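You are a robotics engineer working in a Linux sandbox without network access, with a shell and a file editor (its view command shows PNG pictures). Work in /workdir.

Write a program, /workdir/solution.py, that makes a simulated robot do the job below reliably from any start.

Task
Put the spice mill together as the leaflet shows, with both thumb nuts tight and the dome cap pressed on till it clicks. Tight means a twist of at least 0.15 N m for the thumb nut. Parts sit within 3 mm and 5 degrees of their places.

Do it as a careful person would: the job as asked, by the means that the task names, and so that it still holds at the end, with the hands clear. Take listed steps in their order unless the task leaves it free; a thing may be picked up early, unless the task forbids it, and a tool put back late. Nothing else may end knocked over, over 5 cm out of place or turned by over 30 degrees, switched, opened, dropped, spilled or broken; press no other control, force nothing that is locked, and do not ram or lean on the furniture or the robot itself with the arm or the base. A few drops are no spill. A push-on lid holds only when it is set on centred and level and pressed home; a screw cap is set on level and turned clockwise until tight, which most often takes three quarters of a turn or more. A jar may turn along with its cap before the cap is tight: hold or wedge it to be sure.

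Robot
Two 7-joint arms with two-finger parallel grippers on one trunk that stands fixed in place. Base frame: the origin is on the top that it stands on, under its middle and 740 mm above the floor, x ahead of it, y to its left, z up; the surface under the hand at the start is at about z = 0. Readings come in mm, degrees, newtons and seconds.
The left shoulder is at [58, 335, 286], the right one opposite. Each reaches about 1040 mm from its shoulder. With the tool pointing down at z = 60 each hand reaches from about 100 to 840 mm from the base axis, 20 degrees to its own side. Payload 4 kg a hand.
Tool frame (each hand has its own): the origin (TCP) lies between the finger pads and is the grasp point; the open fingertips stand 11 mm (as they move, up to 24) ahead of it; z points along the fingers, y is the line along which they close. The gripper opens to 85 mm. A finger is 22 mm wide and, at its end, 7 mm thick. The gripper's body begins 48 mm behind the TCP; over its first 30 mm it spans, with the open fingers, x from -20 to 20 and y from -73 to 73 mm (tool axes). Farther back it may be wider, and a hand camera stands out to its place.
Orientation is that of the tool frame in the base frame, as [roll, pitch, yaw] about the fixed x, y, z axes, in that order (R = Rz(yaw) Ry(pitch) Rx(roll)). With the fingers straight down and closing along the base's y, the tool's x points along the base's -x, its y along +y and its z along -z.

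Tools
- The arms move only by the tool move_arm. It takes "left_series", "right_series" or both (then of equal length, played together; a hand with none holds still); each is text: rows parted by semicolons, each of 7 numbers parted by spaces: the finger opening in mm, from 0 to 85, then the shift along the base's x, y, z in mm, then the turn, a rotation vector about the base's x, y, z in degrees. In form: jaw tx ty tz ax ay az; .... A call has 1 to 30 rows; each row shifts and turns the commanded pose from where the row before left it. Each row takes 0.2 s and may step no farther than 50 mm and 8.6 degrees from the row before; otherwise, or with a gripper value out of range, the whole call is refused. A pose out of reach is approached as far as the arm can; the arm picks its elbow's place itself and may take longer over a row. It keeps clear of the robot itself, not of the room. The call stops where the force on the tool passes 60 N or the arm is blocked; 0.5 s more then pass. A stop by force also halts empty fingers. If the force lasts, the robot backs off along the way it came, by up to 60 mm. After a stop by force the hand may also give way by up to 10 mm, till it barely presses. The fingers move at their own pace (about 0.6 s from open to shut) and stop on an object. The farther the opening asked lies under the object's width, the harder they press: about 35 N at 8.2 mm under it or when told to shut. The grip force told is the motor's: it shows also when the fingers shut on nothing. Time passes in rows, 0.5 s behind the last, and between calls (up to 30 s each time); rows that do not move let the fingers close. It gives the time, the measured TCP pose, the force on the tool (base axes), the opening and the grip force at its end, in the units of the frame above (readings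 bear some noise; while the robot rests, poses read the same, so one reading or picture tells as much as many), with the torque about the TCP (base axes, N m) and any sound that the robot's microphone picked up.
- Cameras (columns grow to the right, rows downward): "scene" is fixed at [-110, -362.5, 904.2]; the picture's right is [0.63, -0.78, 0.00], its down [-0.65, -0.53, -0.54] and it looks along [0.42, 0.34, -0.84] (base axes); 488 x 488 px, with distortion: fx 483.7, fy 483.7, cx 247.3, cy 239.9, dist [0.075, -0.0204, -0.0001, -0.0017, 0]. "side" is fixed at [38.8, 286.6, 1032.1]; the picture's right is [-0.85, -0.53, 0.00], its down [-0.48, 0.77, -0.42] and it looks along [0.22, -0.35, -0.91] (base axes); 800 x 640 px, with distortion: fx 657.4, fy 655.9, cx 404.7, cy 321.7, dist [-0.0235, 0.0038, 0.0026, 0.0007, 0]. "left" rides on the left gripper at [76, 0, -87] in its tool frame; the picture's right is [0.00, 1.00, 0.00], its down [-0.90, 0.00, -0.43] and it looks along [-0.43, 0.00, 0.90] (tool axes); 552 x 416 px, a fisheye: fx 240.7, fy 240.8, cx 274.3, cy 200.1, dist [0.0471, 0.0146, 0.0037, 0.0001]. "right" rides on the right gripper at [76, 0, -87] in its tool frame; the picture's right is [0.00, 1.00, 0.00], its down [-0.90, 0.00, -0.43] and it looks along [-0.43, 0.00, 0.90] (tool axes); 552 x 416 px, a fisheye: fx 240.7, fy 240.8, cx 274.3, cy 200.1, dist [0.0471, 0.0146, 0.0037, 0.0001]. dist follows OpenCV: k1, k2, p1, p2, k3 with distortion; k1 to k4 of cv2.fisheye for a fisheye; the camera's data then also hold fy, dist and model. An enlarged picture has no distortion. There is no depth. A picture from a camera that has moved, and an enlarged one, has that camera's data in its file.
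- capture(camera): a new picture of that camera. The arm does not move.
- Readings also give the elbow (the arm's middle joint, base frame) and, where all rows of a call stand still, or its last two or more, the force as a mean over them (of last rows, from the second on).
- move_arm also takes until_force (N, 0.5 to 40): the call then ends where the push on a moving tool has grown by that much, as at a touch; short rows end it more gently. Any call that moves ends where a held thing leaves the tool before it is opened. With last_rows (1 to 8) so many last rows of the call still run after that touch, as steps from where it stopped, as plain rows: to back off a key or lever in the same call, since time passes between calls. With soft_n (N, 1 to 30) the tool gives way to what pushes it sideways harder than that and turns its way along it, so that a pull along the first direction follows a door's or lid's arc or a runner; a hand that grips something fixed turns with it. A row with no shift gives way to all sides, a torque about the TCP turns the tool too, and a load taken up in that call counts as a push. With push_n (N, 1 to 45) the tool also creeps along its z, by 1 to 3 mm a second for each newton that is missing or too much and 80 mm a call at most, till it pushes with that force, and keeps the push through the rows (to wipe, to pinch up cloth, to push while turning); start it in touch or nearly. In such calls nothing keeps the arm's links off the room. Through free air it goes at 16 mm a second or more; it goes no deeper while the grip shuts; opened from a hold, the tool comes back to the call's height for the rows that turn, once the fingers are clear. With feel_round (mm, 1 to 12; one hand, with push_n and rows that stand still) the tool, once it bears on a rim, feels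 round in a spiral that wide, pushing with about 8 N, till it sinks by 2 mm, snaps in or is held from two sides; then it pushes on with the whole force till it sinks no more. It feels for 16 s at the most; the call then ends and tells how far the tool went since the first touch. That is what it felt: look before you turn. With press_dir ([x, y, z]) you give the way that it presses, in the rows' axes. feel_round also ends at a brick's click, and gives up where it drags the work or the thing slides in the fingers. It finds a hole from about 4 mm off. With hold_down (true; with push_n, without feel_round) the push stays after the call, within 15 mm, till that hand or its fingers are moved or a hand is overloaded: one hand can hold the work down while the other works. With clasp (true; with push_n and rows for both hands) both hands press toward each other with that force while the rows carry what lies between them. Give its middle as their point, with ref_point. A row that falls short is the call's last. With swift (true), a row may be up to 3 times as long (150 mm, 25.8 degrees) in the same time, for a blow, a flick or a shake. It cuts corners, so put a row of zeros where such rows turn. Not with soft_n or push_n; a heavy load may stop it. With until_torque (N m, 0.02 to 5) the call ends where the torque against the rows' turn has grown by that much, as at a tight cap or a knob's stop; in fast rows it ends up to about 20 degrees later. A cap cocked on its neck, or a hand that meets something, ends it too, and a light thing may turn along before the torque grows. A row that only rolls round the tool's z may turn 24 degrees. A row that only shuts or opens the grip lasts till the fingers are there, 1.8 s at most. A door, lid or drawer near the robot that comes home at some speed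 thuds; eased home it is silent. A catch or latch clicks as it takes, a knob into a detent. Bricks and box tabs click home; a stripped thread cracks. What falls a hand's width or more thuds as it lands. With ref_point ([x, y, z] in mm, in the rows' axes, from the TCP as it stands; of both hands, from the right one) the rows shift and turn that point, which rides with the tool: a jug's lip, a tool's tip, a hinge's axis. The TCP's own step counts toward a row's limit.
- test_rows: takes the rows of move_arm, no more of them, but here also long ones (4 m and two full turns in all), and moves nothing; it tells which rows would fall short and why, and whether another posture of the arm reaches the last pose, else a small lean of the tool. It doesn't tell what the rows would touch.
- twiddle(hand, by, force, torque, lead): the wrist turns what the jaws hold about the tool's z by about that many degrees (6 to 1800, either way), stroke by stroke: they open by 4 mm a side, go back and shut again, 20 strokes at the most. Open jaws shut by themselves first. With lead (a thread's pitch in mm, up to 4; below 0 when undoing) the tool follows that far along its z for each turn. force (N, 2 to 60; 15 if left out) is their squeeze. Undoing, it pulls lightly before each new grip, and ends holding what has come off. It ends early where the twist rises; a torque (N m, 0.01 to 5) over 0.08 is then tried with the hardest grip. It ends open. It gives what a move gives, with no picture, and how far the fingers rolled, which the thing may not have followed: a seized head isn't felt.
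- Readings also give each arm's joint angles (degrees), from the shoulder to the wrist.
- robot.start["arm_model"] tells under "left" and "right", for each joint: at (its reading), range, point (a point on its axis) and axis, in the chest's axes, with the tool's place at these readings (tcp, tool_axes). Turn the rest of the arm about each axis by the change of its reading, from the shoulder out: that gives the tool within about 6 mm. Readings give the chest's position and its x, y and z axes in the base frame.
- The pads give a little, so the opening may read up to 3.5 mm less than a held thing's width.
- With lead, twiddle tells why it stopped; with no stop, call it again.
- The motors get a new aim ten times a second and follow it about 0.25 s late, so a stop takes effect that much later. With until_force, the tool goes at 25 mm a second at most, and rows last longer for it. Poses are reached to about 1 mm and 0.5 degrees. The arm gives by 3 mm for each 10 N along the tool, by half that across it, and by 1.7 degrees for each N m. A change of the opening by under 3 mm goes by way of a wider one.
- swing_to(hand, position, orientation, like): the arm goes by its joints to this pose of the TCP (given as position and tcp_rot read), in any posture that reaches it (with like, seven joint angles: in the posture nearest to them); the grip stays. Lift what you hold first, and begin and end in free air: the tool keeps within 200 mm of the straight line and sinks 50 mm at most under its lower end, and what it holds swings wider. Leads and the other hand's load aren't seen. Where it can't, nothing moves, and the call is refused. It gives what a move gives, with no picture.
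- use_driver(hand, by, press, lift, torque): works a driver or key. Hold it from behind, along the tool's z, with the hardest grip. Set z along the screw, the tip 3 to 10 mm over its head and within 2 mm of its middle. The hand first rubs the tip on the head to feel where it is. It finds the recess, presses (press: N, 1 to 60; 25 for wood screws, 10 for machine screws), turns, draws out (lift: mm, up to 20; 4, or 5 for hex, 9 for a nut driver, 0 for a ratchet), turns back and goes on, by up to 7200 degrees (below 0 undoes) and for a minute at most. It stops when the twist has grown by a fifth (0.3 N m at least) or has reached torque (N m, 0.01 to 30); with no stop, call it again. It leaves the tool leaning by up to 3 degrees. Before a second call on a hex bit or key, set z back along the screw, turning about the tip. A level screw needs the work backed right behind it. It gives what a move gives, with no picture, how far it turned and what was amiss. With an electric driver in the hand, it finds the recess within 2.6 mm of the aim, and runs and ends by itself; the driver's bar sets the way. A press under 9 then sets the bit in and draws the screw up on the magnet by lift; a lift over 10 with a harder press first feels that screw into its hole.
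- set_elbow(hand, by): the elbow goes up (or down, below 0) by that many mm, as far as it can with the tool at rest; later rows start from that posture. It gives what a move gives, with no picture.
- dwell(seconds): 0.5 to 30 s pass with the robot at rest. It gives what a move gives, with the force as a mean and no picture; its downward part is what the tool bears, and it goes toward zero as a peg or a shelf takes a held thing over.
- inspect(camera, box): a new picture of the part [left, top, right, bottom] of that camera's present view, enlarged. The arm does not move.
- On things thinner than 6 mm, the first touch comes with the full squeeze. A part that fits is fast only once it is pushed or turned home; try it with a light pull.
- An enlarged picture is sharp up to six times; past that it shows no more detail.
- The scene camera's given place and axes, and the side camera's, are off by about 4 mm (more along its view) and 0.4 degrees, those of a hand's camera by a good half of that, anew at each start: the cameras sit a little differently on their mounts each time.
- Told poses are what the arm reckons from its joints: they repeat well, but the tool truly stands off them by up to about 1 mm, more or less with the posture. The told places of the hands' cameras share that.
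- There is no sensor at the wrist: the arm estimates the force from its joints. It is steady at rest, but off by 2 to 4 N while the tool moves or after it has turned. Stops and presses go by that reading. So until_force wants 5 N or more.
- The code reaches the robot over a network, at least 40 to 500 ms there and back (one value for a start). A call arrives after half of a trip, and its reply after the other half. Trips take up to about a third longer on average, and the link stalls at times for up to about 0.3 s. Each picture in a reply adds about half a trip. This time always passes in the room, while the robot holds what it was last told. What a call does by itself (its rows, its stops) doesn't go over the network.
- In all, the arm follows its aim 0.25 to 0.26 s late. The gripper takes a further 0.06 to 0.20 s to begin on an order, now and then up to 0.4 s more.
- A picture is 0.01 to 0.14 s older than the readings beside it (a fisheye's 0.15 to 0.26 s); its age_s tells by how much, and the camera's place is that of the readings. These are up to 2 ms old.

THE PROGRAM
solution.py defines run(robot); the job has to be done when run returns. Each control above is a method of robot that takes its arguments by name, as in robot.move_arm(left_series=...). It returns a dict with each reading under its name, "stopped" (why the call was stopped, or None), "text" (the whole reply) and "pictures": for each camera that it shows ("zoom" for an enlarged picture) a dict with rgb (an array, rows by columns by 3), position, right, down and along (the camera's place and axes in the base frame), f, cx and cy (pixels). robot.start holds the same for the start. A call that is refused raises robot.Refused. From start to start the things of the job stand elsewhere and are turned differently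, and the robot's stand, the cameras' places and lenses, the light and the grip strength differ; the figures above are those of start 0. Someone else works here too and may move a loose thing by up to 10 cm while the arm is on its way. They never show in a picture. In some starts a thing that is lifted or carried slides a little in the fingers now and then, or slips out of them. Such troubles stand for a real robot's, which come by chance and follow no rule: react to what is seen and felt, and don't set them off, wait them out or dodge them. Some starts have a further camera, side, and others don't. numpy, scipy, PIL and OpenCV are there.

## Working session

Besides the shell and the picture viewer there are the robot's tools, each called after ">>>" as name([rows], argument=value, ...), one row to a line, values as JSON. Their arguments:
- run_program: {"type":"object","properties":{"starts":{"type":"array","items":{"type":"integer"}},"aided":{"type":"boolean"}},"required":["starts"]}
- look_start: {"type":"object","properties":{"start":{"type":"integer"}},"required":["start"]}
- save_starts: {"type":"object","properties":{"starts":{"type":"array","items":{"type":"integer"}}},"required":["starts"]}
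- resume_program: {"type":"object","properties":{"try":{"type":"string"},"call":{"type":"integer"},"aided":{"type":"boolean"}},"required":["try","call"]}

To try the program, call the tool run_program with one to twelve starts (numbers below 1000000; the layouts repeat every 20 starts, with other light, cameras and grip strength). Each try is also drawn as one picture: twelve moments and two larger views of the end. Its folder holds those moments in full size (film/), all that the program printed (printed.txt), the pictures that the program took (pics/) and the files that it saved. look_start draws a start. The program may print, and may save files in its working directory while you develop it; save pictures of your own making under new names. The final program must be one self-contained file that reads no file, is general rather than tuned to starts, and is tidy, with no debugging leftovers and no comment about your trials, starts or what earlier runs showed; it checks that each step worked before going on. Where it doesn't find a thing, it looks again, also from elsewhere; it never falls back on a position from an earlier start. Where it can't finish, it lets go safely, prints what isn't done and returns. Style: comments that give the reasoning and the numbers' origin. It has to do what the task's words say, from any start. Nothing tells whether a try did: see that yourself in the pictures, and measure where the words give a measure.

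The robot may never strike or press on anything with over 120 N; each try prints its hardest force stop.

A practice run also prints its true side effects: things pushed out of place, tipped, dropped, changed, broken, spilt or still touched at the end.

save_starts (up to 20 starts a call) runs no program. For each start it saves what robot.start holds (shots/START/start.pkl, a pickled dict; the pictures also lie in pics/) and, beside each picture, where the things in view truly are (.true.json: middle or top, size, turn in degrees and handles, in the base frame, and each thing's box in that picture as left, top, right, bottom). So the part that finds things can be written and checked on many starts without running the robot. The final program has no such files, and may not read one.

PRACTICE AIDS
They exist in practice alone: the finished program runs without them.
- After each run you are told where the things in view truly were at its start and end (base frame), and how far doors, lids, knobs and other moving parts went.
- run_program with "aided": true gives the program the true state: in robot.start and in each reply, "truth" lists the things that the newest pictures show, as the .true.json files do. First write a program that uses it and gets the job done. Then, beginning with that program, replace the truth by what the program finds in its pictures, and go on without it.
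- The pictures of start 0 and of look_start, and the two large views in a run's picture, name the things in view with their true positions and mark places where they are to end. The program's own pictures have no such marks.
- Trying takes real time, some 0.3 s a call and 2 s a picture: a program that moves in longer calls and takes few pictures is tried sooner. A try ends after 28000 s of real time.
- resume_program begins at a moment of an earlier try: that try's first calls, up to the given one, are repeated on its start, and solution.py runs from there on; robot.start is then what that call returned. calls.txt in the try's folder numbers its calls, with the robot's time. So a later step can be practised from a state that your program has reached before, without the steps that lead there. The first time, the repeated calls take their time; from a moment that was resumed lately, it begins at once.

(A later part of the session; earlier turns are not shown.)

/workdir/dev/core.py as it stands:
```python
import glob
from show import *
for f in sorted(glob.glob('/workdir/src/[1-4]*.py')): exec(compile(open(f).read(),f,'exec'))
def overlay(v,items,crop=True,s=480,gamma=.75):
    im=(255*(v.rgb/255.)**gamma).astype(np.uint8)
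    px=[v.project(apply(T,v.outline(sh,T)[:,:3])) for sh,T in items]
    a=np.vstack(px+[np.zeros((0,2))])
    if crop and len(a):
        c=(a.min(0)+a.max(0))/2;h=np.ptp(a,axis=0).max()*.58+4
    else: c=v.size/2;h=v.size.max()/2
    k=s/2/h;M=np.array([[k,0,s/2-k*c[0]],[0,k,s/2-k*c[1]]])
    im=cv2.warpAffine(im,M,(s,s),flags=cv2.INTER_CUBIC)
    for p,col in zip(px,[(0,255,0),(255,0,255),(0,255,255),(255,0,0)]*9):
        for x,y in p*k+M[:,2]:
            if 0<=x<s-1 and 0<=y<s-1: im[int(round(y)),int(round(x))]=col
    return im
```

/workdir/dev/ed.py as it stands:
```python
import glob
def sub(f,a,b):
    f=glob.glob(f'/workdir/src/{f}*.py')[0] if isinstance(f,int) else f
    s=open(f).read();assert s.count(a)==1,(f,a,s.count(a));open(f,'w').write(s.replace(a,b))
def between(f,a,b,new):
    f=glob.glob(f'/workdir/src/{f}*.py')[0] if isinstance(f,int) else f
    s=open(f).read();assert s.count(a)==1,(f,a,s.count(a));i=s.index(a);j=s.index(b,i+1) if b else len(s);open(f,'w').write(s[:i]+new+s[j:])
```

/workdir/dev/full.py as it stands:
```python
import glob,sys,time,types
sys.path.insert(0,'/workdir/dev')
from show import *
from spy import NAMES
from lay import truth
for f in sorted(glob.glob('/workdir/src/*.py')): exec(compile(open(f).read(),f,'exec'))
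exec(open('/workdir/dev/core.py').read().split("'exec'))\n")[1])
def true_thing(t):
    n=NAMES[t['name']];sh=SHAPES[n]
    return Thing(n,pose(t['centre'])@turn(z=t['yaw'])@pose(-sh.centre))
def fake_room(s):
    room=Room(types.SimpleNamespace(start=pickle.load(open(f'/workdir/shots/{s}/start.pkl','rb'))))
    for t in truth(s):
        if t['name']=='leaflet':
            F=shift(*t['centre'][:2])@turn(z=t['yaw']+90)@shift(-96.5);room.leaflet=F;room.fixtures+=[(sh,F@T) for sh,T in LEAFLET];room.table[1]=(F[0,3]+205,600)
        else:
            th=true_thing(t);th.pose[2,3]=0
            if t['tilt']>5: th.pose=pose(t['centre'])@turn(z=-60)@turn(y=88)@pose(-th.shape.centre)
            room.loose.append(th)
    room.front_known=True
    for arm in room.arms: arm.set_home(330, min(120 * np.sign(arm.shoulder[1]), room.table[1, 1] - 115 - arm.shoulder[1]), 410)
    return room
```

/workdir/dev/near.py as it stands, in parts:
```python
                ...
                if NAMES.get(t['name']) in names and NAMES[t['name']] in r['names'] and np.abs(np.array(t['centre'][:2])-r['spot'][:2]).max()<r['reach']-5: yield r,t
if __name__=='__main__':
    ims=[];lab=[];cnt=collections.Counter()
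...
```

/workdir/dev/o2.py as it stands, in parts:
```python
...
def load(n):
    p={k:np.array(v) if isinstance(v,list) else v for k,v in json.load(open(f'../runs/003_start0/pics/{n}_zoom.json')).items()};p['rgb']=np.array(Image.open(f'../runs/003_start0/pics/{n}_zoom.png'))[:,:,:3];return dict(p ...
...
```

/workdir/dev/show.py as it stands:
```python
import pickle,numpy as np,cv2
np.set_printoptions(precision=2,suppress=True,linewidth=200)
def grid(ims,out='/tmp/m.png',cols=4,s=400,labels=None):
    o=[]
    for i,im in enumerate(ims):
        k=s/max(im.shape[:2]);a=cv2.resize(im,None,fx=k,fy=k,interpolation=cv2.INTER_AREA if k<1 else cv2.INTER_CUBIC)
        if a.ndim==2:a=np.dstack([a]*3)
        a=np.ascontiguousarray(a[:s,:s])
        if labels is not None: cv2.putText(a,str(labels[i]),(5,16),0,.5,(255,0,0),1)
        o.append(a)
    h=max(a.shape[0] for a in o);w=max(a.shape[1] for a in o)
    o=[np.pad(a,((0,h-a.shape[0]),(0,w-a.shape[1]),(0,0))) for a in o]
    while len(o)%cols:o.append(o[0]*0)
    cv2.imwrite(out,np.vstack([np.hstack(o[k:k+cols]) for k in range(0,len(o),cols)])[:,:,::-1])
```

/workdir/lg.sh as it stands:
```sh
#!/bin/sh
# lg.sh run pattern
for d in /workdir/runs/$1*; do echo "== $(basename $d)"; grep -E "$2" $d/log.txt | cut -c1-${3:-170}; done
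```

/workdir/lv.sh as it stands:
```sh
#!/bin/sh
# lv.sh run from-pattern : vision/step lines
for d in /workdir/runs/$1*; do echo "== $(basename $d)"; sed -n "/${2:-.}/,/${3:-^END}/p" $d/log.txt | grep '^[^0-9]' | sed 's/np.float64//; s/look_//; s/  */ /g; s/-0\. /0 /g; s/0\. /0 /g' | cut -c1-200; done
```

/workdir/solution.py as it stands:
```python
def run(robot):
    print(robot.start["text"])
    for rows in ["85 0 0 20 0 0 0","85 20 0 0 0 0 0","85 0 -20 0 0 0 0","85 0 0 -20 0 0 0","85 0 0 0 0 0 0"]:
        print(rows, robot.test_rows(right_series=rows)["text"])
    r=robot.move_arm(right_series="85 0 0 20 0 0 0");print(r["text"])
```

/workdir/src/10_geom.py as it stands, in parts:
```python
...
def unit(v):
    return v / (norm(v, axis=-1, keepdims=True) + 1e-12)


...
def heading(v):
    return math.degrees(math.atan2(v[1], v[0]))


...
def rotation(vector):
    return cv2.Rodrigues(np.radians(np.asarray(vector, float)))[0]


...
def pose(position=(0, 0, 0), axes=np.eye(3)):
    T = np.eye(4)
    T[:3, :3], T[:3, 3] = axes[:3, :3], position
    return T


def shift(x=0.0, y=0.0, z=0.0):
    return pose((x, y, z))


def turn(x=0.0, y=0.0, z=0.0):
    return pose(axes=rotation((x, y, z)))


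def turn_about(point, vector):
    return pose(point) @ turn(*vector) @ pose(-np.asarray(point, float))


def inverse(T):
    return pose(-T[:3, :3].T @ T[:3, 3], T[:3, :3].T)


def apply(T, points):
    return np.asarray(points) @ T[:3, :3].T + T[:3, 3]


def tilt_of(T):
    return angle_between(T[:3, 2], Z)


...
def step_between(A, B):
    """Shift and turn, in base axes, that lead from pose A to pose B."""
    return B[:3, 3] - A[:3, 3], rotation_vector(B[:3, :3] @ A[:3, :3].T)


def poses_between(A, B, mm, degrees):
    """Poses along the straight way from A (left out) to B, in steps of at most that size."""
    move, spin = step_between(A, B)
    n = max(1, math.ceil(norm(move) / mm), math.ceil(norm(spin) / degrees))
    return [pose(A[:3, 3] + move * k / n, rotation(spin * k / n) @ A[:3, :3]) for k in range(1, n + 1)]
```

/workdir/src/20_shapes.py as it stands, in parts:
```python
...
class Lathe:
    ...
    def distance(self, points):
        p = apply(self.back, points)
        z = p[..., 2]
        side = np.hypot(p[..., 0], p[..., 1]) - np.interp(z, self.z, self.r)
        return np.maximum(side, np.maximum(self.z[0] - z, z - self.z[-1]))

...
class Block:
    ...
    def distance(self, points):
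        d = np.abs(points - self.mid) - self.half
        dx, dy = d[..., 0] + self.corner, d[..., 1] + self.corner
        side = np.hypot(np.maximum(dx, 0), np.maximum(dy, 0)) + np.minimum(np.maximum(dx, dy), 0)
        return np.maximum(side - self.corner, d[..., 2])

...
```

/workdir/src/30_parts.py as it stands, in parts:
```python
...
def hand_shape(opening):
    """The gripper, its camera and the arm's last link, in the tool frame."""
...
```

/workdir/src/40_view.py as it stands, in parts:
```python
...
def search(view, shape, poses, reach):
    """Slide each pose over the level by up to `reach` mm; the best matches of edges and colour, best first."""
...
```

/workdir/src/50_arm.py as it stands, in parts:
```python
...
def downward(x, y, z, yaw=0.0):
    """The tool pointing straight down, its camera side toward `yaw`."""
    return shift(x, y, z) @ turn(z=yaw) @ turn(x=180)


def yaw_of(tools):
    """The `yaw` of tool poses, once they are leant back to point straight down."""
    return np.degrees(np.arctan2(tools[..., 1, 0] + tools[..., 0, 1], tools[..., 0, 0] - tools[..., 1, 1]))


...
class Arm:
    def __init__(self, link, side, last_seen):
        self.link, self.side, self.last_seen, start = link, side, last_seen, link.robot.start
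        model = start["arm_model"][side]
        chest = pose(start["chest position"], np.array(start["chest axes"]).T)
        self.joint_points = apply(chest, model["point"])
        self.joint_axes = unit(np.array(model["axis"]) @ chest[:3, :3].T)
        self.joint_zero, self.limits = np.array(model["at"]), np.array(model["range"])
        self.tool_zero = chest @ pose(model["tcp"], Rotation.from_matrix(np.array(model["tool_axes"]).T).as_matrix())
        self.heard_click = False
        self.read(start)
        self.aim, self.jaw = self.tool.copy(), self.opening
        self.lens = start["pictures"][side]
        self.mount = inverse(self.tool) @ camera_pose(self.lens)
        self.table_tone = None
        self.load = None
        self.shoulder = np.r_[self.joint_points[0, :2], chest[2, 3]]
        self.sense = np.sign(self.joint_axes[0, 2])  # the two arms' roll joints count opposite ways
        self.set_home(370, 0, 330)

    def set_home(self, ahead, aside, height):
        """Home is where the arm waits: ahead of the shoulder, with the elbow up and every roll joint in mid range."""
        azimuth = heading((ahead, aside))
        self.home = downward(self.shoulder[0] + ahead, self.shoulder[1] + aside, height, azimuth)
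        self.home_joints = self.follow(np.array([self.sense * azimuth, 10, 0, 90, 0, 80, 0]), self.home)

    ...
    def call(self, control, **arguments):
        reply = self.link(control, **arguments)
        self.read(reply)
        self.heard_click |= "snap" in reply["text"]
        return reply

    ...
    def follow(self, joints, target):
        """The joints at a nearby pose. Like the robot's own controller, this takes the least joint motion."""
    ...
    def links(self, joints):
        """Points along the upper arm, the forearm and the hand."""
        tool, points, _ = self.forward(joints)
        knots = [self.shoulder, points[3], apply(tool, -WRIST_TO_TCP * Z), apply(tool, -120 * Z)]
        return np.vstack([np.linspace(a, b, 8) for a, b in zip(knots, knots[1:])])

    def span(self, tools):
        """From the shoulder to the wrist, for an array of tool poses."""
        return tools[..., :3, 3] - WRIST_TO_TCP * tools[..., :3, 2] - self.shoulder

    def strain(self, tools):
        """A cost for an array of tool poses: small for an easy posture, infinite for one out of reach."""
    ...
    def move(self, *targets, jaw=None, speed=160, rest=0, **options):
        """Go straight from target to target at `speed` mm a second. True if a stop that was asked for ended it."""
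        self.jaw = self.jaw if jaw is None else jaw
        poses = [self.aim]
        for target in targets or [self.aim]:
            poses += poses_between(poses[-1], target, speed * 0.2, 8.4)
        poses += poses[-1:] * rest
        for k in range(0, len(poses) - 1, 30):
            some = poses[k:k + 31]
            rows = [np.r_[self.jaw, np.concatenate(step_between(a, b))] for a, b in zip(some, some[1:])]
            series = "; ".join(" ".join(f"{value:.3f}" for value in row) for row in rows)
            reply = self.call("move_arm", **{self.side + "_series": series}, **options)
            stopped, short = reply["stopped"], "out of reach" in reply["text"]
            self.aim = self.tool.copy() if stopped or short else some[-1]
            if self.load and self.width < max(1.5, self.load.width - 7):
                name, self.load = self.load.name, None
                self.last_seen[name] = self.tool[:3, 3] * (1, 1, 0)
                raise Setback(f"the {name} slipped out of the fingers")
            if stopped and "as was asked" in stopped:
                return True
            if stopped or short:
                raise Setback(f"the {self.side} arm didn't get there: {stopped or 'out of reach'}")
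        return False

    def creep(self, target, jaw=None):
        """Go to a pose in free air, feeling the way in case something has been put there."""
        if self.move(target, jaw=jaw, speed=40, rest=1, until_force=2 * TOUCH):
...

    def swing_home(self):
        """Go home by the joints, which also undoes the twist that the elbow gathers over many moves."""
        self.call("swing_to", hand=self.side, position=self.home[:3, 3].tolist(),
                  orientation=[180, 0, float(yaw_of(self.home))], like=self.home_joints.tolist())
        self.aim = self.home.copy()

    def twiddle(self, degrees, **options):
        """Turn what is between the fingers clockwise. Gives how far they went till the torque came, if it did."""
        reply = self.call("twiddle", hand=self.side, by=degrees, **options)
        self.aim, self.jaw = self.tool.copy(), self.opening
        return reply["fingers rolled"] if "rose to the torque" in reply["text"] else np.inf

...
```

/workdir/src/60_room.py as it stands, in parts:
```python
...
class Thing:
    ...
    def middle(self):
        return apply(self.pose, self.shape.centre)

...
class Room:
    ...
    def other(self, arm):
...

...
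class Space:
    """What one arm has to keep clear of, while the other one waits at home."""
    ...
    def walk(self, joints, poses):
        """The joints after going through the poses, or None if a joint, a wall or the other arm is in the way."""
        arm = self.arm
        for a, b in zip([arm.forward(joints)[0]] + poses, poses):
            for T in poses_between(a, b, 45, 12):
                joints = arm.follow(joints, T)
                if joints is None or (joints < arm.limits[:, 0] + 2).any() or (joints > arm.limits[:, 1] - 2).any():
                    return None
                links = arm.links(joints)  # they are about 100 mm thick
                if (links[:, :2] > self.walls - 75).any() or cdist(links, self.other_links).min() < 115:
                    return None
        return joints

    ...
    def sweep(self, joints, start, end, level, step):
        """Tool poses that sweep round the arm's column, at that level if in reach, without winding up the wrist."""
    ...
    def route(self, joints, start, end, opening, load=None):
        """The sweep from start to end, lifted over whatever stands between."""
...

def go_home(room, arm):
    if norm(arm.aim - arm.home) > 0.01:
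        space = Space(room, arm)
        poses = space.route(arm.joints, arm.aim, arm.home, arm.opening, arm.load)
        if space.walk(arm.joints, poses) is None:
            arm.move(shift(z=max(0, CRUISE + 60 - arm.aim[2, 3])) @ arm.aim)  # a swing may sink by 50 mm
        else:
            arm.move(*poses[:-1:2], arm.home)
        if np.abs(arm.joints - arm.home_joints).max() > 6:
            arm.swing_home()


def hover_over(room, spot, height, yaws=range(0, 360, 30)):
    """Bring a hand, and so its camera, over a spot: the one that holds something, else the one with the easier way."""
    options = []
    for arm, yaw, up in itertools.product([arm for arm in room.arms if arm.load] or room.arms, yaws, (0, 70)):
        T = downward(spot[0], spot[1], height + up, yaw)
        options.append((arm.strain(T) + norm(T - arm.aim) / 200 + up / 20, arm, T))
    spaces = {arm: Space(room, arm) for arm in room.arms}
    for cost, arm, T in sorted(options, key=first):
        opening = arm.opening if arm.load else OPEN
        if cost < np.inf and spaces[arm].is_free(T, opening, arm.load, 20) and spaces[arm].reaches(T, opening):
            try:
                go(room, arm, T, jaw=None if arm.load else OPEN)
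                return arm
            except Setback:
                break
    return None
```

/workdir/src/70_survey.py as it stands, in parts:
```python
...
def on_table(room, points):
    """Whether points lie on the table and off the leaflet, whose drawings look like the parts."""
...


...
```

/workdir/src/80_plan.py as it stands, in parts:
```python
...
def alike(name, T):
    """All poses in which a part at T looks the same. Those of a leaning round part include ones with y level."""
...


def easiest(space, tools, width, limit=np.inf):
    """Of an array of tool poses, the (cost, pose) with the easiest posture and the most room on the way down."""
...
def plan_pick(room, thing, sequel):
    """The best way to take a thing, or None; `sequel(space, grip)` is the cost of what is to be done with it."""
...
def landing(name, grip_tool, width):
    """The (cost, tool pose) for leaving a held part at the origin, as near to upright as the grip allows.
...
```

```bash
cd /workdir; grep -h "out of reach" runs/0[23]*/log.txt | grep -o "row [0-9]*: [a-z][^;]*" | sed 's/row [0-9]*: //' | sort | uniq -c; cat src/*.py > solution.py; cat >> solution.py <<'E'

import re,pickle
def run(robot):
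    room=Room(robot);room.table[1]=(800,600)
    for arm in room.arms:
        arm.move(shift(z=380 - arm.aim[2, 3]) @ arm.aim, pose(arm.home[:3, 3] + 50 * Z, arm.aim))
    for arm in room.arms:
        arm.set_home(330, 120 * np.sign(arm.shoulder[1]), 410);arm.swing_home()
    rng=np.random.default_rng(0);out=[]
    for n in range(900):
        arm=room.arms[n%2];other=room.other(arm);sp=Space(room,arm)
        own=n%6>=4
        c=(arm if own else other).shoulder
        az=rng.uniform(-10,110)*-np.sign(c[1]);r=rng.uniform(70,140)
        p=c[:2]+r*(rotation(az*Z)@X)[:2]
        tilt=rng.choice([0,rng.uniform(0,50)]) if not own else rng.uniform(20,56)
        la=az+rng.uniform(-70,70)
        T=shift(*p,rng.choice([20,rng.uniform(20,260)]))@turn(*(tilt*rotation(la*Z)@Y))@downward(0,0,0,rng.uniform(0,360))
        if arm.strain(T)==np.inf: continue
        A=pose(160*rotation(az*Z)@X)@T
        if arm.strain(A)==np.inf: continue
        way=sp.sweep(arm.joints,arm.aim,A,260,150)+[A]
        j=sp.walk(arm.joints,way)
        if j is None: continue
        fine=[pose(d*rotation(az*Z)@X)@T for d in np.linspace(100,0,21)]
        poses=[arm.aim]+way+fine
        if len(poses)>31: continue
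        rows=[np.r_[50,np.concatenate(step_between(a,b))] for a,b in zip(poses,poses[1:])]
        try: txt=robot.test_rows(**{arm.side+'_series':"; ".join(" ".join(f"{v:.3f}" for v in row) for row in rows)})['text']
        except robot.Refused as e: continue
        m=re.search(r'\(row (\d+): ([^;]*)',txt);k=int(m[1]) if m else len(poses)-1
        j=arm.joints
        for a,b in zip(poses[:k],poses[1:k+1]):
            for U in poses_between(a,b,45,12):
                if j is not None: j=arm.follow(j,U)
        if j is None: continue
        D=cdist(arm.links(j),sp.other_links);i=np.unravel_index(D.argmin(),D.shape)
        out.append((arm.side,own,m and m[2],k-len(way),round(D.min()),int(i[0]),int(i[1]),round(cdist(apply(poses[k],hand_shape(50).hull)[:,:2],sp.columns).min()),round(tilt),round(poses[k][2,3]),round(az),round(norm(arm.span(poses[k]))),bool((j<arm.limits[:,0]+2).any() or (j>arm.limits[:,1]-2).any())))
    pickle.dump(out,open('P.pkl','wb'));print(len(out))
E
```

```text
      2 joint 4 at its end (1 is at the shoulder)
      5 joint 6 at its end (1 is at the shoulder)
      4 the arm would meet the other arm
     73 the arm would meet the robot's body
```

>>> run_program(starts=[7], aided=true)

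```text
start 7: the program ran to its end; ended at 112 s after 466 calls; force stops 0; side effects: none; picture: runs/038_start7/film.png
truly, at the start (base frame, mm): wooden mill box middle [297.0, 27.0, 62.0], turned 8.0 degrees; little mill drawer middle [291.0, -133.0, 18.0], turned -88.0 degrees; grinding ring middle [117.0, 224.0, 10.0], turned -24.0 degrees; grinding spindle middle [242.0, 134.0, 54.0], turned 151.0 degrees; brass hopper middle [265.0, 252.0, 22.0], turned 76.0 degrees; bearing bridge middle [534.0, 270.0, 5.0], turned -156.0 degrees; steel collar middle [408.0, -71.0, 11.0], turned 77.0 degrees; mill crank middle [451.0, -146.0, 19.0], turned -121.0 degrees; thumb nut middle [431.0, -424.0, 7.0], turned 111.0 degrees; thumb nut middle [317.0, -235.0, 7.0], turned 154.0 degrees; dome cap middle [224.0, -229.0, 9.0], turned 95.0 degrees; spindle holder middle [390.0, 150.0, 8.0], turned -90.0 degrees; leaflet middle [608.0, -24.0, 133.0], turned -87.0 degrees
truly, at the end (base frame, mm): wooden mill box middle [297.0, 27.0, 62.0], turned 8.0 degrees; little mill drawer middle [291.0, -133.0, 18.0], turned -88.0 degrees; grinding ring middle [117.0, 224.0, 10.0], turned -24.0 degrees; grinding spindle middle [242.0, 134.0, 54.0], turned 151.0 degrees; brass hopper middle [265.0, 252.0, 22.0], turned 76.0 degrees; bearing bridge middle [534.0, 270.0, 5.0], turned -156.0 degrees; steel collar middle [408.0, -71.0, 11.0], turned 77.0 degrees; mill crank middle [451.0, -146.0, 19.0], turned -121.0 degrees; thumb nut middle [431.0, -424.0, 7.0], turned 111.0 degrees; thumb nut middle [317.0, -235.0, 7.0], turned 154.0 degrees; dome cap middle [224.0, -229.0, 9.0], turned 95.0 degrees
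462
```

```bash
cd /workdir; cp dev/final_036.py solution.py; python - <<'E'
import pickle,collections
o=pickle.load(open('runs/038_start7/P.pkl','rb'))
print(collections.Counter((x[1],x[2]) for x in o))
for why in set(x[2] for x in o):
    for own in(0,1):
        s=[x for x in o if x[2]==why and x[1]==own]
        if not s: continue
        print(why,own)
        if why:
            for x in sorted([x for x in s if x[7]>=70 and not x[-1] and x[-2]>262],key=lambda x:-x[4])[:14]: print('  ',x[0],x[3:])
        else: print('  ',sorted(x[4] for x in s)[:30])
E
```

```text
Counter({(False, "the arm would meet the robot's body"): 138, (True, None): 93, (False, None): 91, (False, 'the arm would meet the other arm'): 71, (True, "the arm would meet the robot's body"): 69})
the arm would meet the other arm 0
   right (16, 135, 23, 1, 71, 0, 226, -78, 587, False)
   right (17, 130, 15, 5, 74, 0, 255, -38, 648, False)
None 0
   [118, 119, 121, 122, 124, 124, 124, 125, 126, 127, 128, 128, 130, 131, 131, 132, 132, 132, 133, 133, 135, 136, 136, 136, 136, 138, 138, 139, 140, 140]
None 1
   [302, 318, 335, 346, 349, 363, 366, 369, 371, 377, 378, 382, 388, 391, 393, 393, 398, 399, 404, 408, 410, 417, 424, 425, 426, 428, 431, 443, 446, 447]
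the arm would meet the robot's body 0
   left (-1, 368, 23, 1, 231, 41, 260, 102, 353, False)
   right (-1, 355, 23, 1, 205, 41, 260, -96, 334, False)
   left (0, 347, 20, 0, 242, 21, 20, 83, 302, False)
   right (-1, 346, 23, 1, 212, 46, 260, -92, 328, False)
   right (-1, 342, 23, 1, 235, 30, 260, -104, 388, False)
   left (-1, 340, 23, 1, 210, 43, 260, 105, 337, False)
   right (0, 335, 22, 0, 211, 24, 20, -90, 302, False)
   right (-1, 333, 23, 1, 188, 31, 260, -105, 348, False)
   right (0, 329, 20, 0, 222, 14, 20, -81, 318, False)
   right (-1, 325, 23, 1, 241, 12, 260, -109, 425, False)
   left (-1, 325, 23, 1, 218, 29, 260, 97, 410, False)
   right (-1, 323, 23, 1, 237, 21, 260, -101, 457, False)
   right (-1, 320, 23, 1, 228, 18, 260, -97, 395, False)
   left (-1, 318, 23, 1, 204, 48, 260, 105, 321, False)
the arm would meet the robot's body 1
   left (-1, 366, 15, 4, 219, 23, 260, -106, 462, False)
   right (-1, 360, 15, 3, 192, 37, 260, 85, 427, False)
   left (1, 350, 15, 2, 133, 41, 214, -85, 389, False)
   right (-1, 346, 19, 2, 226, 41, 260, 88, 457, False)
   right (12, 324, 15, 2, 114, 53, 225, 72, 381, False)
   left (1, 322, 14, 0, 129, 46, 40, -68, 350, False)
   right (-1, 319, 15, 3, 220, 37, 260, 109, 488, False)
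   right (2, 315, 15, 2, 198, 37, 188, 80, 404, False)
   left (-2, 315, 15, 4, 235, 35, 260, -109, 472, False)
   right (0, 303, 15, 1, 222, 33, 130, 84, 411, False)
   right (-1, 302, 15, 4, 226, 28, 260, 102, 501, False)
   left (-2, 296, 15, 4, 222, 26, 260, -110, 477, False)
   left (0, 291, 14, 0, 192, 46, 20, -64, 380, False)
   right (-1, 286, 15, 4, 208, 24, 260, 106, 498, False)
```

```bash
cd /workdir/dev; cat > prb.py <<'E'
from full import *
o=pickle.load(open('../runs/038_start7/P.pkl','rb'))
room=Room(types.SimpleNamespace(start=pickle.load(open(f'/workdir/shots/7/start.pkl','rb'))));room.table[1]=(800,600)
for arm in room.arms:
    arm.set_home(330, 120 * np.sign(arm.shoulder[1]), 410);arm.joints=arm.home_joints;arm.aim=arm.home
rng=np.random.default_rng(0);out=[];q=0
SP={a:Space(room,a) for a in room.arms}
mast=apply(shift(z=112)@turn(y=-14),np.arange(0,900,10)[:,None]*Z)
for n in range(900):
    arm=room.arms[n%2];other=room.other(arm);sp=SP[arm]
    own=n%6>=4
    c=(arm if own else other).shoulder
    az=rng.uniform(-10,110)*-np.sign(c[1]);r=rng.uniform(70,140)
    p=c[:2]+r*(rotation(az*Z)@X)[:2]
    tilt=rng.choice([0,rng.uniform(0,50)]) if not own else rng.uniform(20,56)
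    la=az+rng.uniform(-70,70)
    T=shift(*p,rng.choice([20,rng.uniform(20,260)]))@turn(*(tilt*rotation(la*Z)@Y))@downward(0,0,0,rng.uniform(0,360))
    m=[x for x in o[q:q+4] if x[0]==arm.side and x[1]==own and x[8]==round(tilt) and x[10]==round(az)]
    if not m: continue
    x=m[0];q=o.index(x,q)+1
    A=pose(160*rotation(az*Z)@X)@T
    way=sp.sweep(arm.joints,arm.aim,A,260,150)+[A]
    fine=[pose(d*rotation(az*Z)@X)@T for d in np.linspace(100,0,21)]
    poses=[arm.aim]+way+fine;k=x[3]+len(way)
    if x[3]<2: continue
    j=arm.joints
    for a,b in zip(poses[:k],poses[1:k+1]):
        for U in poses_between(a,b,45,12):
            if j is not None: j=arm.follow(j,U)
    if j is None: continue
    D=cdist(arm.links(j),mast);i=np.unravel_index(D.argmin(),D.shape)
    g=hand_shape(50).distance(apply(inverse(poses[k]),TRUNK.cloud)).min()
    gc=min(hand_shape(50).distance(apply(inverse(poses[k])@U,COLUMN.cloud)).min() for _,U in room.fixtures[1:])
    out.append((x[2],own,x[4],x[7],round(g),round(gc),round(D.min()),int(i[0]),int(i[1]),x[8],x[9]))
print('why own link col trunkgap colgap mastlink i j tilt z')
for x in sorted(out,key=lambda x:(str(x[0]),x[1],-x[3])):
    if x[0] and x[3]>=62: print(x[0][-8:],x[1:])
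print('free',[(x[2],x[3],x[4],x[6]) for x in out if not x[0] and (x[2]<140 or x[3]<70 or x[4]<25 or x[6]<90)])
E
timeout 550 python prb.py
```

```text
why own link col trunkgap colgap mastlink i j tilt z
ther arm (False, 130, 74, 204, 24, 272, 5, 35, 0, 255)
ther arm (False, 135, 71, 130, 21, 235, 12, 42, 0, 226)
ther arm (False, 132, 69, 146, 20, 284, 23, 17, 0, 205)
ther arm (False, 133, 68, 114, 18, 229, 23, 20, 0, 210)
ther arm (False, 147, 67, 128, 14, 210, 13, 39, 12, 189)
ther arm (False, 127, 66, 138, 16, 275, 23, 14, 0, 170)
ther arm (False, 141, 66, 121, 17, 215, 12, 42, 5, 214)
ther arm (False, 130, 65, 135, 16, 271, 23, 20, 0, 231)
ther arm (False, 110, 64, 170, 16, 246, 5, 35, 0, 218)
ther arm (False, 124, 63, 164, 14, 267, 5, 36, 0, 239)
ther arm (False, 124, 63, 156, 13, 234, 11, 42, 9, 203)
ther arm (False, 120, 63, 199, 16, 272, 4, 30, 0, 231)
ther arm (False, 124, 62, 141, 13, 287, 12, 38, 0, 208)
ther arm (False, 128, 62, 125, 15, 248, 11, 39, 0, 172)
ther arm (False, 139, 62, 140, 12, 187, 13, 42, 23, 241)
t's body (True, 315, 198, -4, 113, 64, 17, 30, 37, 188)
t's body (True, 324, 114, -4, 53, 64, 15, 29, 53, 225)
t's body (True, 536, 62, 154, 11, 288, 23, 17, 42, 240)
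free [(124, 71, 149, 251), (138, 83, 128, 244), (136, 85, 172, 267), (151, 52, 100, 215), (122, 64, 119, 241), (404, 60, 77, 224), (247, 56, 147, 265), (428, 67, 157, 231), (165, 63, 141, 291), (626, 63, 168, 329), (561, 64, 216, 338), (198, 68, 100, 225), (218, 68, 185, 306), (660, 59, 207, 345), (159, 51, 162, 252), (175, 61, 51, 138), (398, 90, 0, 82), (147, 66, 130, 218), (660, 59, 218, 345), (479, 67, 118, 292), (660, 60, 199, 345), (492, 57, 98, 162), (133, 84, 176, 219), (130, 55, 136, 212), (188, 63, 126, 275), (621, 60, 232, 345), (133, 71, 148, 279), (232, 43, 123, 250), (132, 74, 106, 216), (140, 48, 104, 218), (153, 65, 219, 299), (128, 61, 129, 234), (125, 72, 190, 217), (124, 44, 195, 271), (136, 73, 197, 245), (443, 56, 156, 276), (160, 51, 166, 247), (136, 61, 146, 268), (132, 67, 160, 250), (446, 60, 181, 257), (168, 59, 28, 115), (156, 57, 166, 267), (660, 61, 198, 345), (118, 71, 163, 246), (139, 78, 111, 216), (545, 68, 171, 327), (131, 65, 118, 242), (121, 57, 123, 219), (181, 59, 104, 219), (660, 64, 194, 345), (127, 74, 132, 233), (136, 84, 182, 232), (516, 56, 167, 295), (124, 42, 193, 274), (447, 51, 147, 216), (252, 57, 75, 199), (157, 69, 77, 132), (201, 68, 78, 184), (504, 56, 151, 274), (659, 63, 243, 345), (502, 67, 142, 301), (660, 50, 209, 345), (660, 68, 236, 345), (653, 68, 274, 345), (138, 29, 189, 282), (318, 91, 16, 84), (173, 69, 103, 174), (226, 66, 132, 261), (126, 84, 197, 252), (135, 71, 100, 217), (132, 66, 178, 246), (378, 59, 76, 182), (223, 68, 90, 213), (165, 57, 210, 304), (119, 66, 158, 227), (399, 65, 131, 212), (473, 67, 120, 263), (131, 65, 103, 223), (141, 43, 142, 269), (128, 67, 105, 209), (235, 56, 133, 281), (166, 45, 114, 222)]
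```

```bash
cd /workdir/dev; python - <<'E'
from ed import *
sub(60,'''                links = arm.links(joints)  # they are about 100 mm thick
                if (links[:, :2] > self.walls - 75).any() or cdist(links, self.other_links).min() < 115:''','''                links = arm.links(joints)  # they are up to 115 mm thick, and the robot keeps them 20 mm apart
                if (links[:, :2] > self.walls - 75).any() or cdist(links, self.other_links).min() < 135:''')
between(60,'def go_home(','def hover_over','''def go_home(room, arm):
    if norm(arm.aim - arm.home) < 0.01:
        return
    space = Space(room, arm)
    poses = space.route(arm.joints, arm.aim, arm.home, arm.opening, arm.load)
    if space.walk(arm.joints, poses) is None:
        arm.move(shift(z=max(0, CRUISE + 60 - arm.aim[2, 3])) @ arm.aim)  # a swing may sink by 50 mm
        if arm.swings_home():
            return
        poses = space.route(arm.joints, arm.aim, arm.home, arm.opening, arm.load)
    arm.move(*poses[:-1:2], arm.home)
    if np.abs(arm.joints - arm.home_joints).max() > 6:
        arm.swings_home()


''')
between(50,'    def swing_home(self)','    def twiddle','''    def swings_home(self):
        """Go home by the joints if there is a way, which also undoes the twist that the elbow gathers."""
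        with contextlib.suppress(Setback):
            self.call("swing_to", hand=self.side, position=self.home[:3, 3].tolist(),
                      orientation=[180, 0, float(yaw_of(self.home))], like=self.home_joints.tolist())
        is_home = norm(self.tool - self.home) < 5
        self.aim = (self.home if is_home else self.tool).copy()
        return is_home

''')
sub(90,'        arm.swing_home()\n','        arm.swings_home()\n')
sub(50,'''            stopped, short = reply["stopped"], "out of reach" in reply["text"]
            self.aim = self.tool.copy() if stopped or short else some[-1]
''','''            stopped, self.cornered = reply["stopped"], "out of reach" in reply["text"]
            self.aim = self.tool.copy() if stopped or self.cornered else some[-1]
''')
sub(50,'if stopped or short:','if stopped or self.cornered:')
sub(50,'        self.heard_click = False\n','        self.heard_click = self.cornered = False\n')
sub(90,'''    for arm in room.arms:
        if arm.aim[2, 3] < CRUISE:
''','''    for arm in room.arms:
        if arm.cornered:  # toward the middle of the table is away from the robot's body and from the end of its reach
            arm.creep(pose(25 * unit(np.r_[LOOKOUTS[0] - arm.aim[:2, 3], 0])) @ arm.aim)
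        if arm.aim[2, 3] < CRUISE:
''')
E
cat > cov.py <<'E'
from full import *
def sequels(room,name):
    seats=DRAWER_READY[None] if name=='drawer' else alike(name,shift(42*(name=='nut'),0,FITS[name][0]))
    return (lambda space,grip: easiest(space, room.box.pose @ seats @ grip.tool, grip.width)[0] if grip.for_fitting else np.inf),(lambda space, grip: landing(name, grip.tool, grip.width)[0])
if __name__=='__main__':
  for s in range(20):
    room=fake_room(s);o=[]
    for th in sorted(room.loose,key=lambda t:KIT.index(t.name))[3:]:
        a,b=sequels(room,th.name)
        p=plan_pick(room,th,a)
        if not p:
            p=plan_pick(room,th,b);o.append((th.name,th.middle[:2].round().tolist(),p and (p.arm.side,round(p.cost),round(180-tilt_of(p.tool)))))
        elif p.cost>12: o.append((th.name,'direct',round(p.cost)))
        room.loose.remove(th)
    print(s,o,flush=True)
E
timeout 550 python cov.py
```

```text
0 [('bridge', [269.0, 397.0], ('left', 12, 20))]
1 [('crank', [197.0, -276.0], ('left', 4, 0))]
2 [('hopper', [290.0, 339.0], ('right', 2, 10)), ('nut', [97.0, -235.0], ('left', 9, 20)), ('cap', [179.0, -284.0], ('left', 5, 10))]
3 [('ring', [91.0, -40.0], ('left', 4, 10)), ('hopper', [153.0, 269.0], ('right', 6, 10)), ('nut', [196.0, -297.0], ('left', 1, 10))]
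4 [('spindle', [286.0, 104.0], ('right', 61, 2))]
5 [('hopper', [279.0, 334.0], ('right', 2, 10))]
6 [('ring', [162.0, 314.0], ('right', 6, 20))]
7 [('ring', [117.0, 224.0], ('right', 2, 10))]
8 []
9 []
10 [('bridge', [171.0, 301.0], ('right', 13, 20)), ('crank', [111.0, -219.0], ('left', 7, 10))]
11 [('ring', [142.0, 291.0], ('right', 6, 20)), ('hopper', [292.0, 381.0], ('left', 2, 10))]
12 [('ring', [247.0, 367.0], ('right', 2, 10)), ('nut', [183.0, -314.0], ('left', 3, 10)), ('crank', [469.0, 79.0], ('left', 2, 0))]
13 [('nut', [62.0, -238.0], ('left', 11, 20))]
14 []
15 [('nut', [299.0, -332.0], ('left', 2, 10))]
16 [('hopper', [232.0, 466.0], ('left', 2, 10))]
17 [('bridge', [24.0, 219.0], ('right', 6, 10)), ('nut', [284.0, -380.0], ('right', 2, 10)), ('collar', [178.0, -254.0], ('left', 1, 10))]
18 []
19 [('bridge', [461.0, 3.0], ('right', 14, 0))]
```

```bash
cd /workdir/dev; cat > cov2.py <<'E'
from cov import *
# things moved by 30..100 mm to a free place: how often is there no plan?
rng=np.random.default_rng(int(sys.argv[1]));n=bad=0;t0=time.time()
while time.time()-t0<200:
    s=rng.integers(20);room=fake_room(s)
    order=sorted(room.loose,key=lambda t:KIT.index(t.name))[2:]
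    for th in order:
        T0=th.pose;sp=Space(room,room.arms[0],[th])
        for _ in range(20):
            T=pose(rng.uniform(30,100)*rotation(rng.uniform(0,360)*Z)@X)@turn_about(th.middle,(0,0,rng.uniform(-30,30)))@T0
            if sp.gap(th.shape,T)>12 and on_table(room,apply(T,th.shape.centre)): break
        else: continue
        th.pose=T;a,b=sequels(room,th.name);n+=1
        if not plan_pick(room,th,b): bad+=1;print(s,th.name,th.middle.round(),'yaw',round(heading(T[:3,0])),'gap',round(sp.gap(th.shape,T)),'col',cdist([th.middle[:2]],sp.columns).min().round(),flush=True)
        room.loose.remove(th)
print(bad,n)
E
(timeout 550 python cov2.py 1 > /tmp/c1.txt &) ; timeout 550 python cov2.py 2; sleep 8; cat /tmp/c1.txt
```

```text
18 crank [96.  4. 19.] yaw -138 gap 18 col 328.0
9 cap [ 135. -331.    8.] yaw 29 gap 19 col 75.0
10 bridge [148. 267.   4.] yaw -142 gap 30 col 108.0
2 cap [ 129. -358.    8.] yaw 161 gap 17 col 74.0
0 bridge [189. 449.   4.] yaw 130 gap 30 col 176.0
5 1030
17 bridge [-11. 249.   4.] yaw -162 gap 15 col 108.0
5 bridge [270. 536.   4.] yaw -176 gap 30 col 294.0
3 bridge [407. 272.   4.] yaw 83 gap 13 col 352.0
17 bridge [ 68. 249.   4.] yaw -176 gap 25 col 82.0
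5 cap [ 117. -287.    8.] yaw 30 gap 14 col 71.0
5 1000
```

```bash
cd /workdir; ./lg.sh "035_start[57]" "^STEP juggle|^PRINT" 100 | sed 's/Trying to juggle//' | awk '/^STEP/{s=$3" "$5;next}{print s,$0}' | uniq -c -f2 | cut -c5-140;  ./lg.sh "035_start1" "^STEP juggle|^PRINT" 100 | sed 's/Trying to juggle//' | awk '/^STEP/{s=$3" "$5;next}{print s,$0}' | uniq -c -f2 | cut -c5-140; ./lv.sh 035_start5 "juggle cap call 2[0-4]" "juggle collar" | head -40; ./lv.sh 035_start7 "juggle spindle call 8" "can't" | head -30
```

```text
  1  == 035_start5
  1  PRINT The mill is put together.
  1 hopper 134 PRINT  hopper: the hopper isn't where it was.
  1 hopper 134 PRINT  hopper: the right arm didn't get there: out of reach.
 10 cap 248 PRINT  cap: the cap can't be gripped where it lies.
  4 collar 253 PRINT  collar: the collar is nowhere to be seen.
  1 drawer 658 PRINT  drawer: the drawer isn't where it was.
  9 drawer 714 PRINT  drawer: the drawer wasn't between the fingers.
  1 nut 974 == 035_start7
  1 nut 974 PRINT The mill is put together.
  5 cap 195 PRINT  cap: the cap isn't where it was.
  5 collar 384 PRINT  collar: the collar is nowhere to be seen.
  1 collar 637 PRINT  collar: the collar isn't where it was.
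  1 spindle 826 PRINT  spindle: the spindle slipped out of the fingers.
  9 spindle 842 PRINT  spindle: the spindle can't be gripped where it lies.
  1 cap 873 PRINT  cap: the cap was in the fingers' way.
 10 collar 947 PRINT  collar: the collar is nowhere to be seen.
  1  == 035_start14
  1  PRINT The mill is put together.
  2 cap 61 PRINT  cap: the cap slipped out of the fingers.
 10 collar 314 PRINT  collar: the collar is nowhere to be seen.
  1 hopper 993 PRINT  hopper: the hopper wasn't between the fingers.
  1 hopper 1042 PRINT  hopper: the hopper isn't where it was.
  1 hopper 1117 == 035_start18
  1 hopper 1117 PRINT The mill is put together.
  1 collar 75 PRINT  collar: the collar slipped out of the fingers.
  1 collar 87 PRINT  collar: the collar isn't where it was.
  1 cap 666 PRINT  cap: the cap wasn't between the fingers.
  1 cap 706 PRINT  cap: the cap is nowhere to be seen.
  1 cap 744 PRINT  cap: the cap wasn't between the fingers.
  1 cap 760 PRINT  cap: the cap is nowhere to be seen.
  1 cap 800 PRINT  cap: the cap wasn't between the fingers.
  1 cap 816 PRINT  cap: the cap is nowhere to be seen.
  1 cap 858 PRINT  cap: the cap wasn't between the fingers.
  1 cap 874 PRINT  cap: the cap is nowhere to be seen.
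  1 cap 918 PRINT  cap: the cap wasn't between the fingers.
  1 cap 934 PRINT  cap: the cap is nowhere to be seen.
== 035_start5
STEP juggle cap call 248
> survey cap
 ID [221.25 -80 ] 21.25 True 0.6 cap 90 2.4s err[ 0.2 0.2 -0.1] yaw45 tilt90
 ID [ 323.75 -116.25] 23.75 True 0.49 nut 91 1.5s err[-0.3 0.6 0.8] yaw-13 tilt90
 ID [ -60 -160.] 20.0 True 0.15 collar 90 1.5s err[-442.5 -172.8 1. ] yaw44 tilt90
 PLAN cap [222.17 -80.8 8.94] None 0.0s
 PLAN cap [222.17 -80.8 8.94] None 1.7s
PRINT Trying to juggle cap: the cap can't be gripped where it lies.
> recover
STEP juggle cap call 253
 PLAN cap [222.17 -80.8 8.94] None 0.0s
 PLAN cap [222.17 -80.8 8.94] None 1.8s
PRINT Trying to juggle cap: the cap can't be gripped where it lies.
> recover
STEP juggle cap call 253
 PLAN cap [222.17 -80.8 8.94] None 0.0s
 PLAN cap [222.17 -80.8 8.94] None 1.8s
PRINT Trying to juggle cap: the cap can't be gripped where it lies.
> recover
STEP juggle cap call 253
 PLAN cap [222.17 -80.8 8.94] None 0.0s
 PLAN cap [222.17 -80.8 8.94] None 1.8s
PRINT Trying to juggle cap: the cap can't be gripped where it lies.
> recover
STEP juggle cap call 253
 PLAN cap [222.17 -80.8 8.94] None 0.0s
 PLAN cap [222.17 -80.8 8.94] None 1.7s
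PRINT Trying to juggle cap: the cap can't be gripped where it lies.
> recover
STEP juggle cap call 253
 PLAN cap [222.17 -80.8 8.94] None 0.0s
 PLAN cap [222.17 -80.8 8.94] None 1.7s
PRINT Trying to juggle cap: the cap can't be gripped where it lies.
> recover
STEP juggle cap call 253
 PLAN cap [222.17 -80.8 8.94] None 0.0s
 PLAN cap [222.17 -80.8 8.94] None 1.8s
PRINT Trying to juggle cap: the cap can't be gripped where it lies.
> recover
== 035_start7
STEP juggle spindle call 826
 PLAN spindle [167.41 284.55 8.08] None 0.4s
 PLAN spindle [167.41 284.55 8.08] ('right', (66.4), 'tilt', 15, 'grip', np.int64(5)) 0.4s
 REC down_at spindle 0.56 [ 0.07 -0.27 0.04] err[-0.6 0.1 -1.1] yaw-33 tilt97
 FIT again_at spindle 1 0.61 [-0.07 -0.82 -0.37] [-0.5 1.2 1.7] err[-0.7 -0.7 -1.4] yaw-33 tilt97
 FIT again_at spindle 1 0.67 [-0.56 -0.05 -0.62] [-0.5 1.4 0.8] err[-1.2 0.1 -1.7] yaw-33 tilt97
 FIT again_at spindle 1 0.32 [-1.18 0.18 -0.43] [-0.8 2. 1.1] err[-1.8 4.1 -1.5] yaw-33 tilt97
 FIT again_at spindle 1 0.61 [-0.14 -0.86 -0.4 ] [-0.4 1.2 -3.3] err[-0.7 -0.7 -1.5] yaw-33 tilt97
 FIT again_at spindle 2 0.69 [-0.22 0.79 0.2 ] [0 0.1 -0.9] err[-0.9 0.1 -1.2] yaw-33 tilt97
> set_down
PRINT Trying to juggle spindle: the spindle slipped out of the fingers.
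> recover
STEP juggle spindle call 842
> survey spindle
 ID [313.75 270 ] 61.25 True 0.99 bridge 0 1.1s err[-0.1 -0.5 -0.4] yaw150 tilt0
 ID [313.75 270 ] 61.25 True 0.98 hopper 0 1.5s err[ 0.1 -0.4 0.6] yaw3 tilt0
 ID [277.5 287.5] 27.5 True 0.56 spindle 99 4.2s err[-0.4 -0.5 -1.1] yaw-151 tilt96
 ID [322.5 233.75] 20.0 True 0.37 crank 83 4.4s err[ 50.4 122. -0.4] yaw16 tilt82
 ID [247.5 132.5] 57.5 True 0.84 crank 78 4.2s err[ 0.1 -0.3 -0.3] yaw16 tilt82
 ID [443.75 271.25] 33.75 True 0.72 ring 0 0.5s err[ 0.3 -0.4 0.1] yaw32 tilt0
 ID [276.25 288.75] 26.25 True 0.53 spindle 99 3.2s err[ 0.5 -0.2 -1. ] yaw-151 tilt96
 ID [325. 230.] 20.0 True 0.28 spindle 87 2.9s err[ -1.4 -37.1 6.2] yaw-151 tilt96
 ID [317.5 240 ] 27.5 True 0.6 spindle 86 0.8s err[ 9.8 -3.4 6.2] yaw-151 tilt96
 PLAN spindle [312.79 258.57 15.19] None 7.1s
 PLAN spindle [312.79 258.57 15.19] None 4.5s
PRINT Trying to juggle spindle: the spindle can't be gripped where it lies.
STEP juggle spindle call 860
 PLAN spindle [312.79 258.57 15.19] None 7.3s
 PLAN spindle [312.79 258.57 15.19] None 5.0s
```

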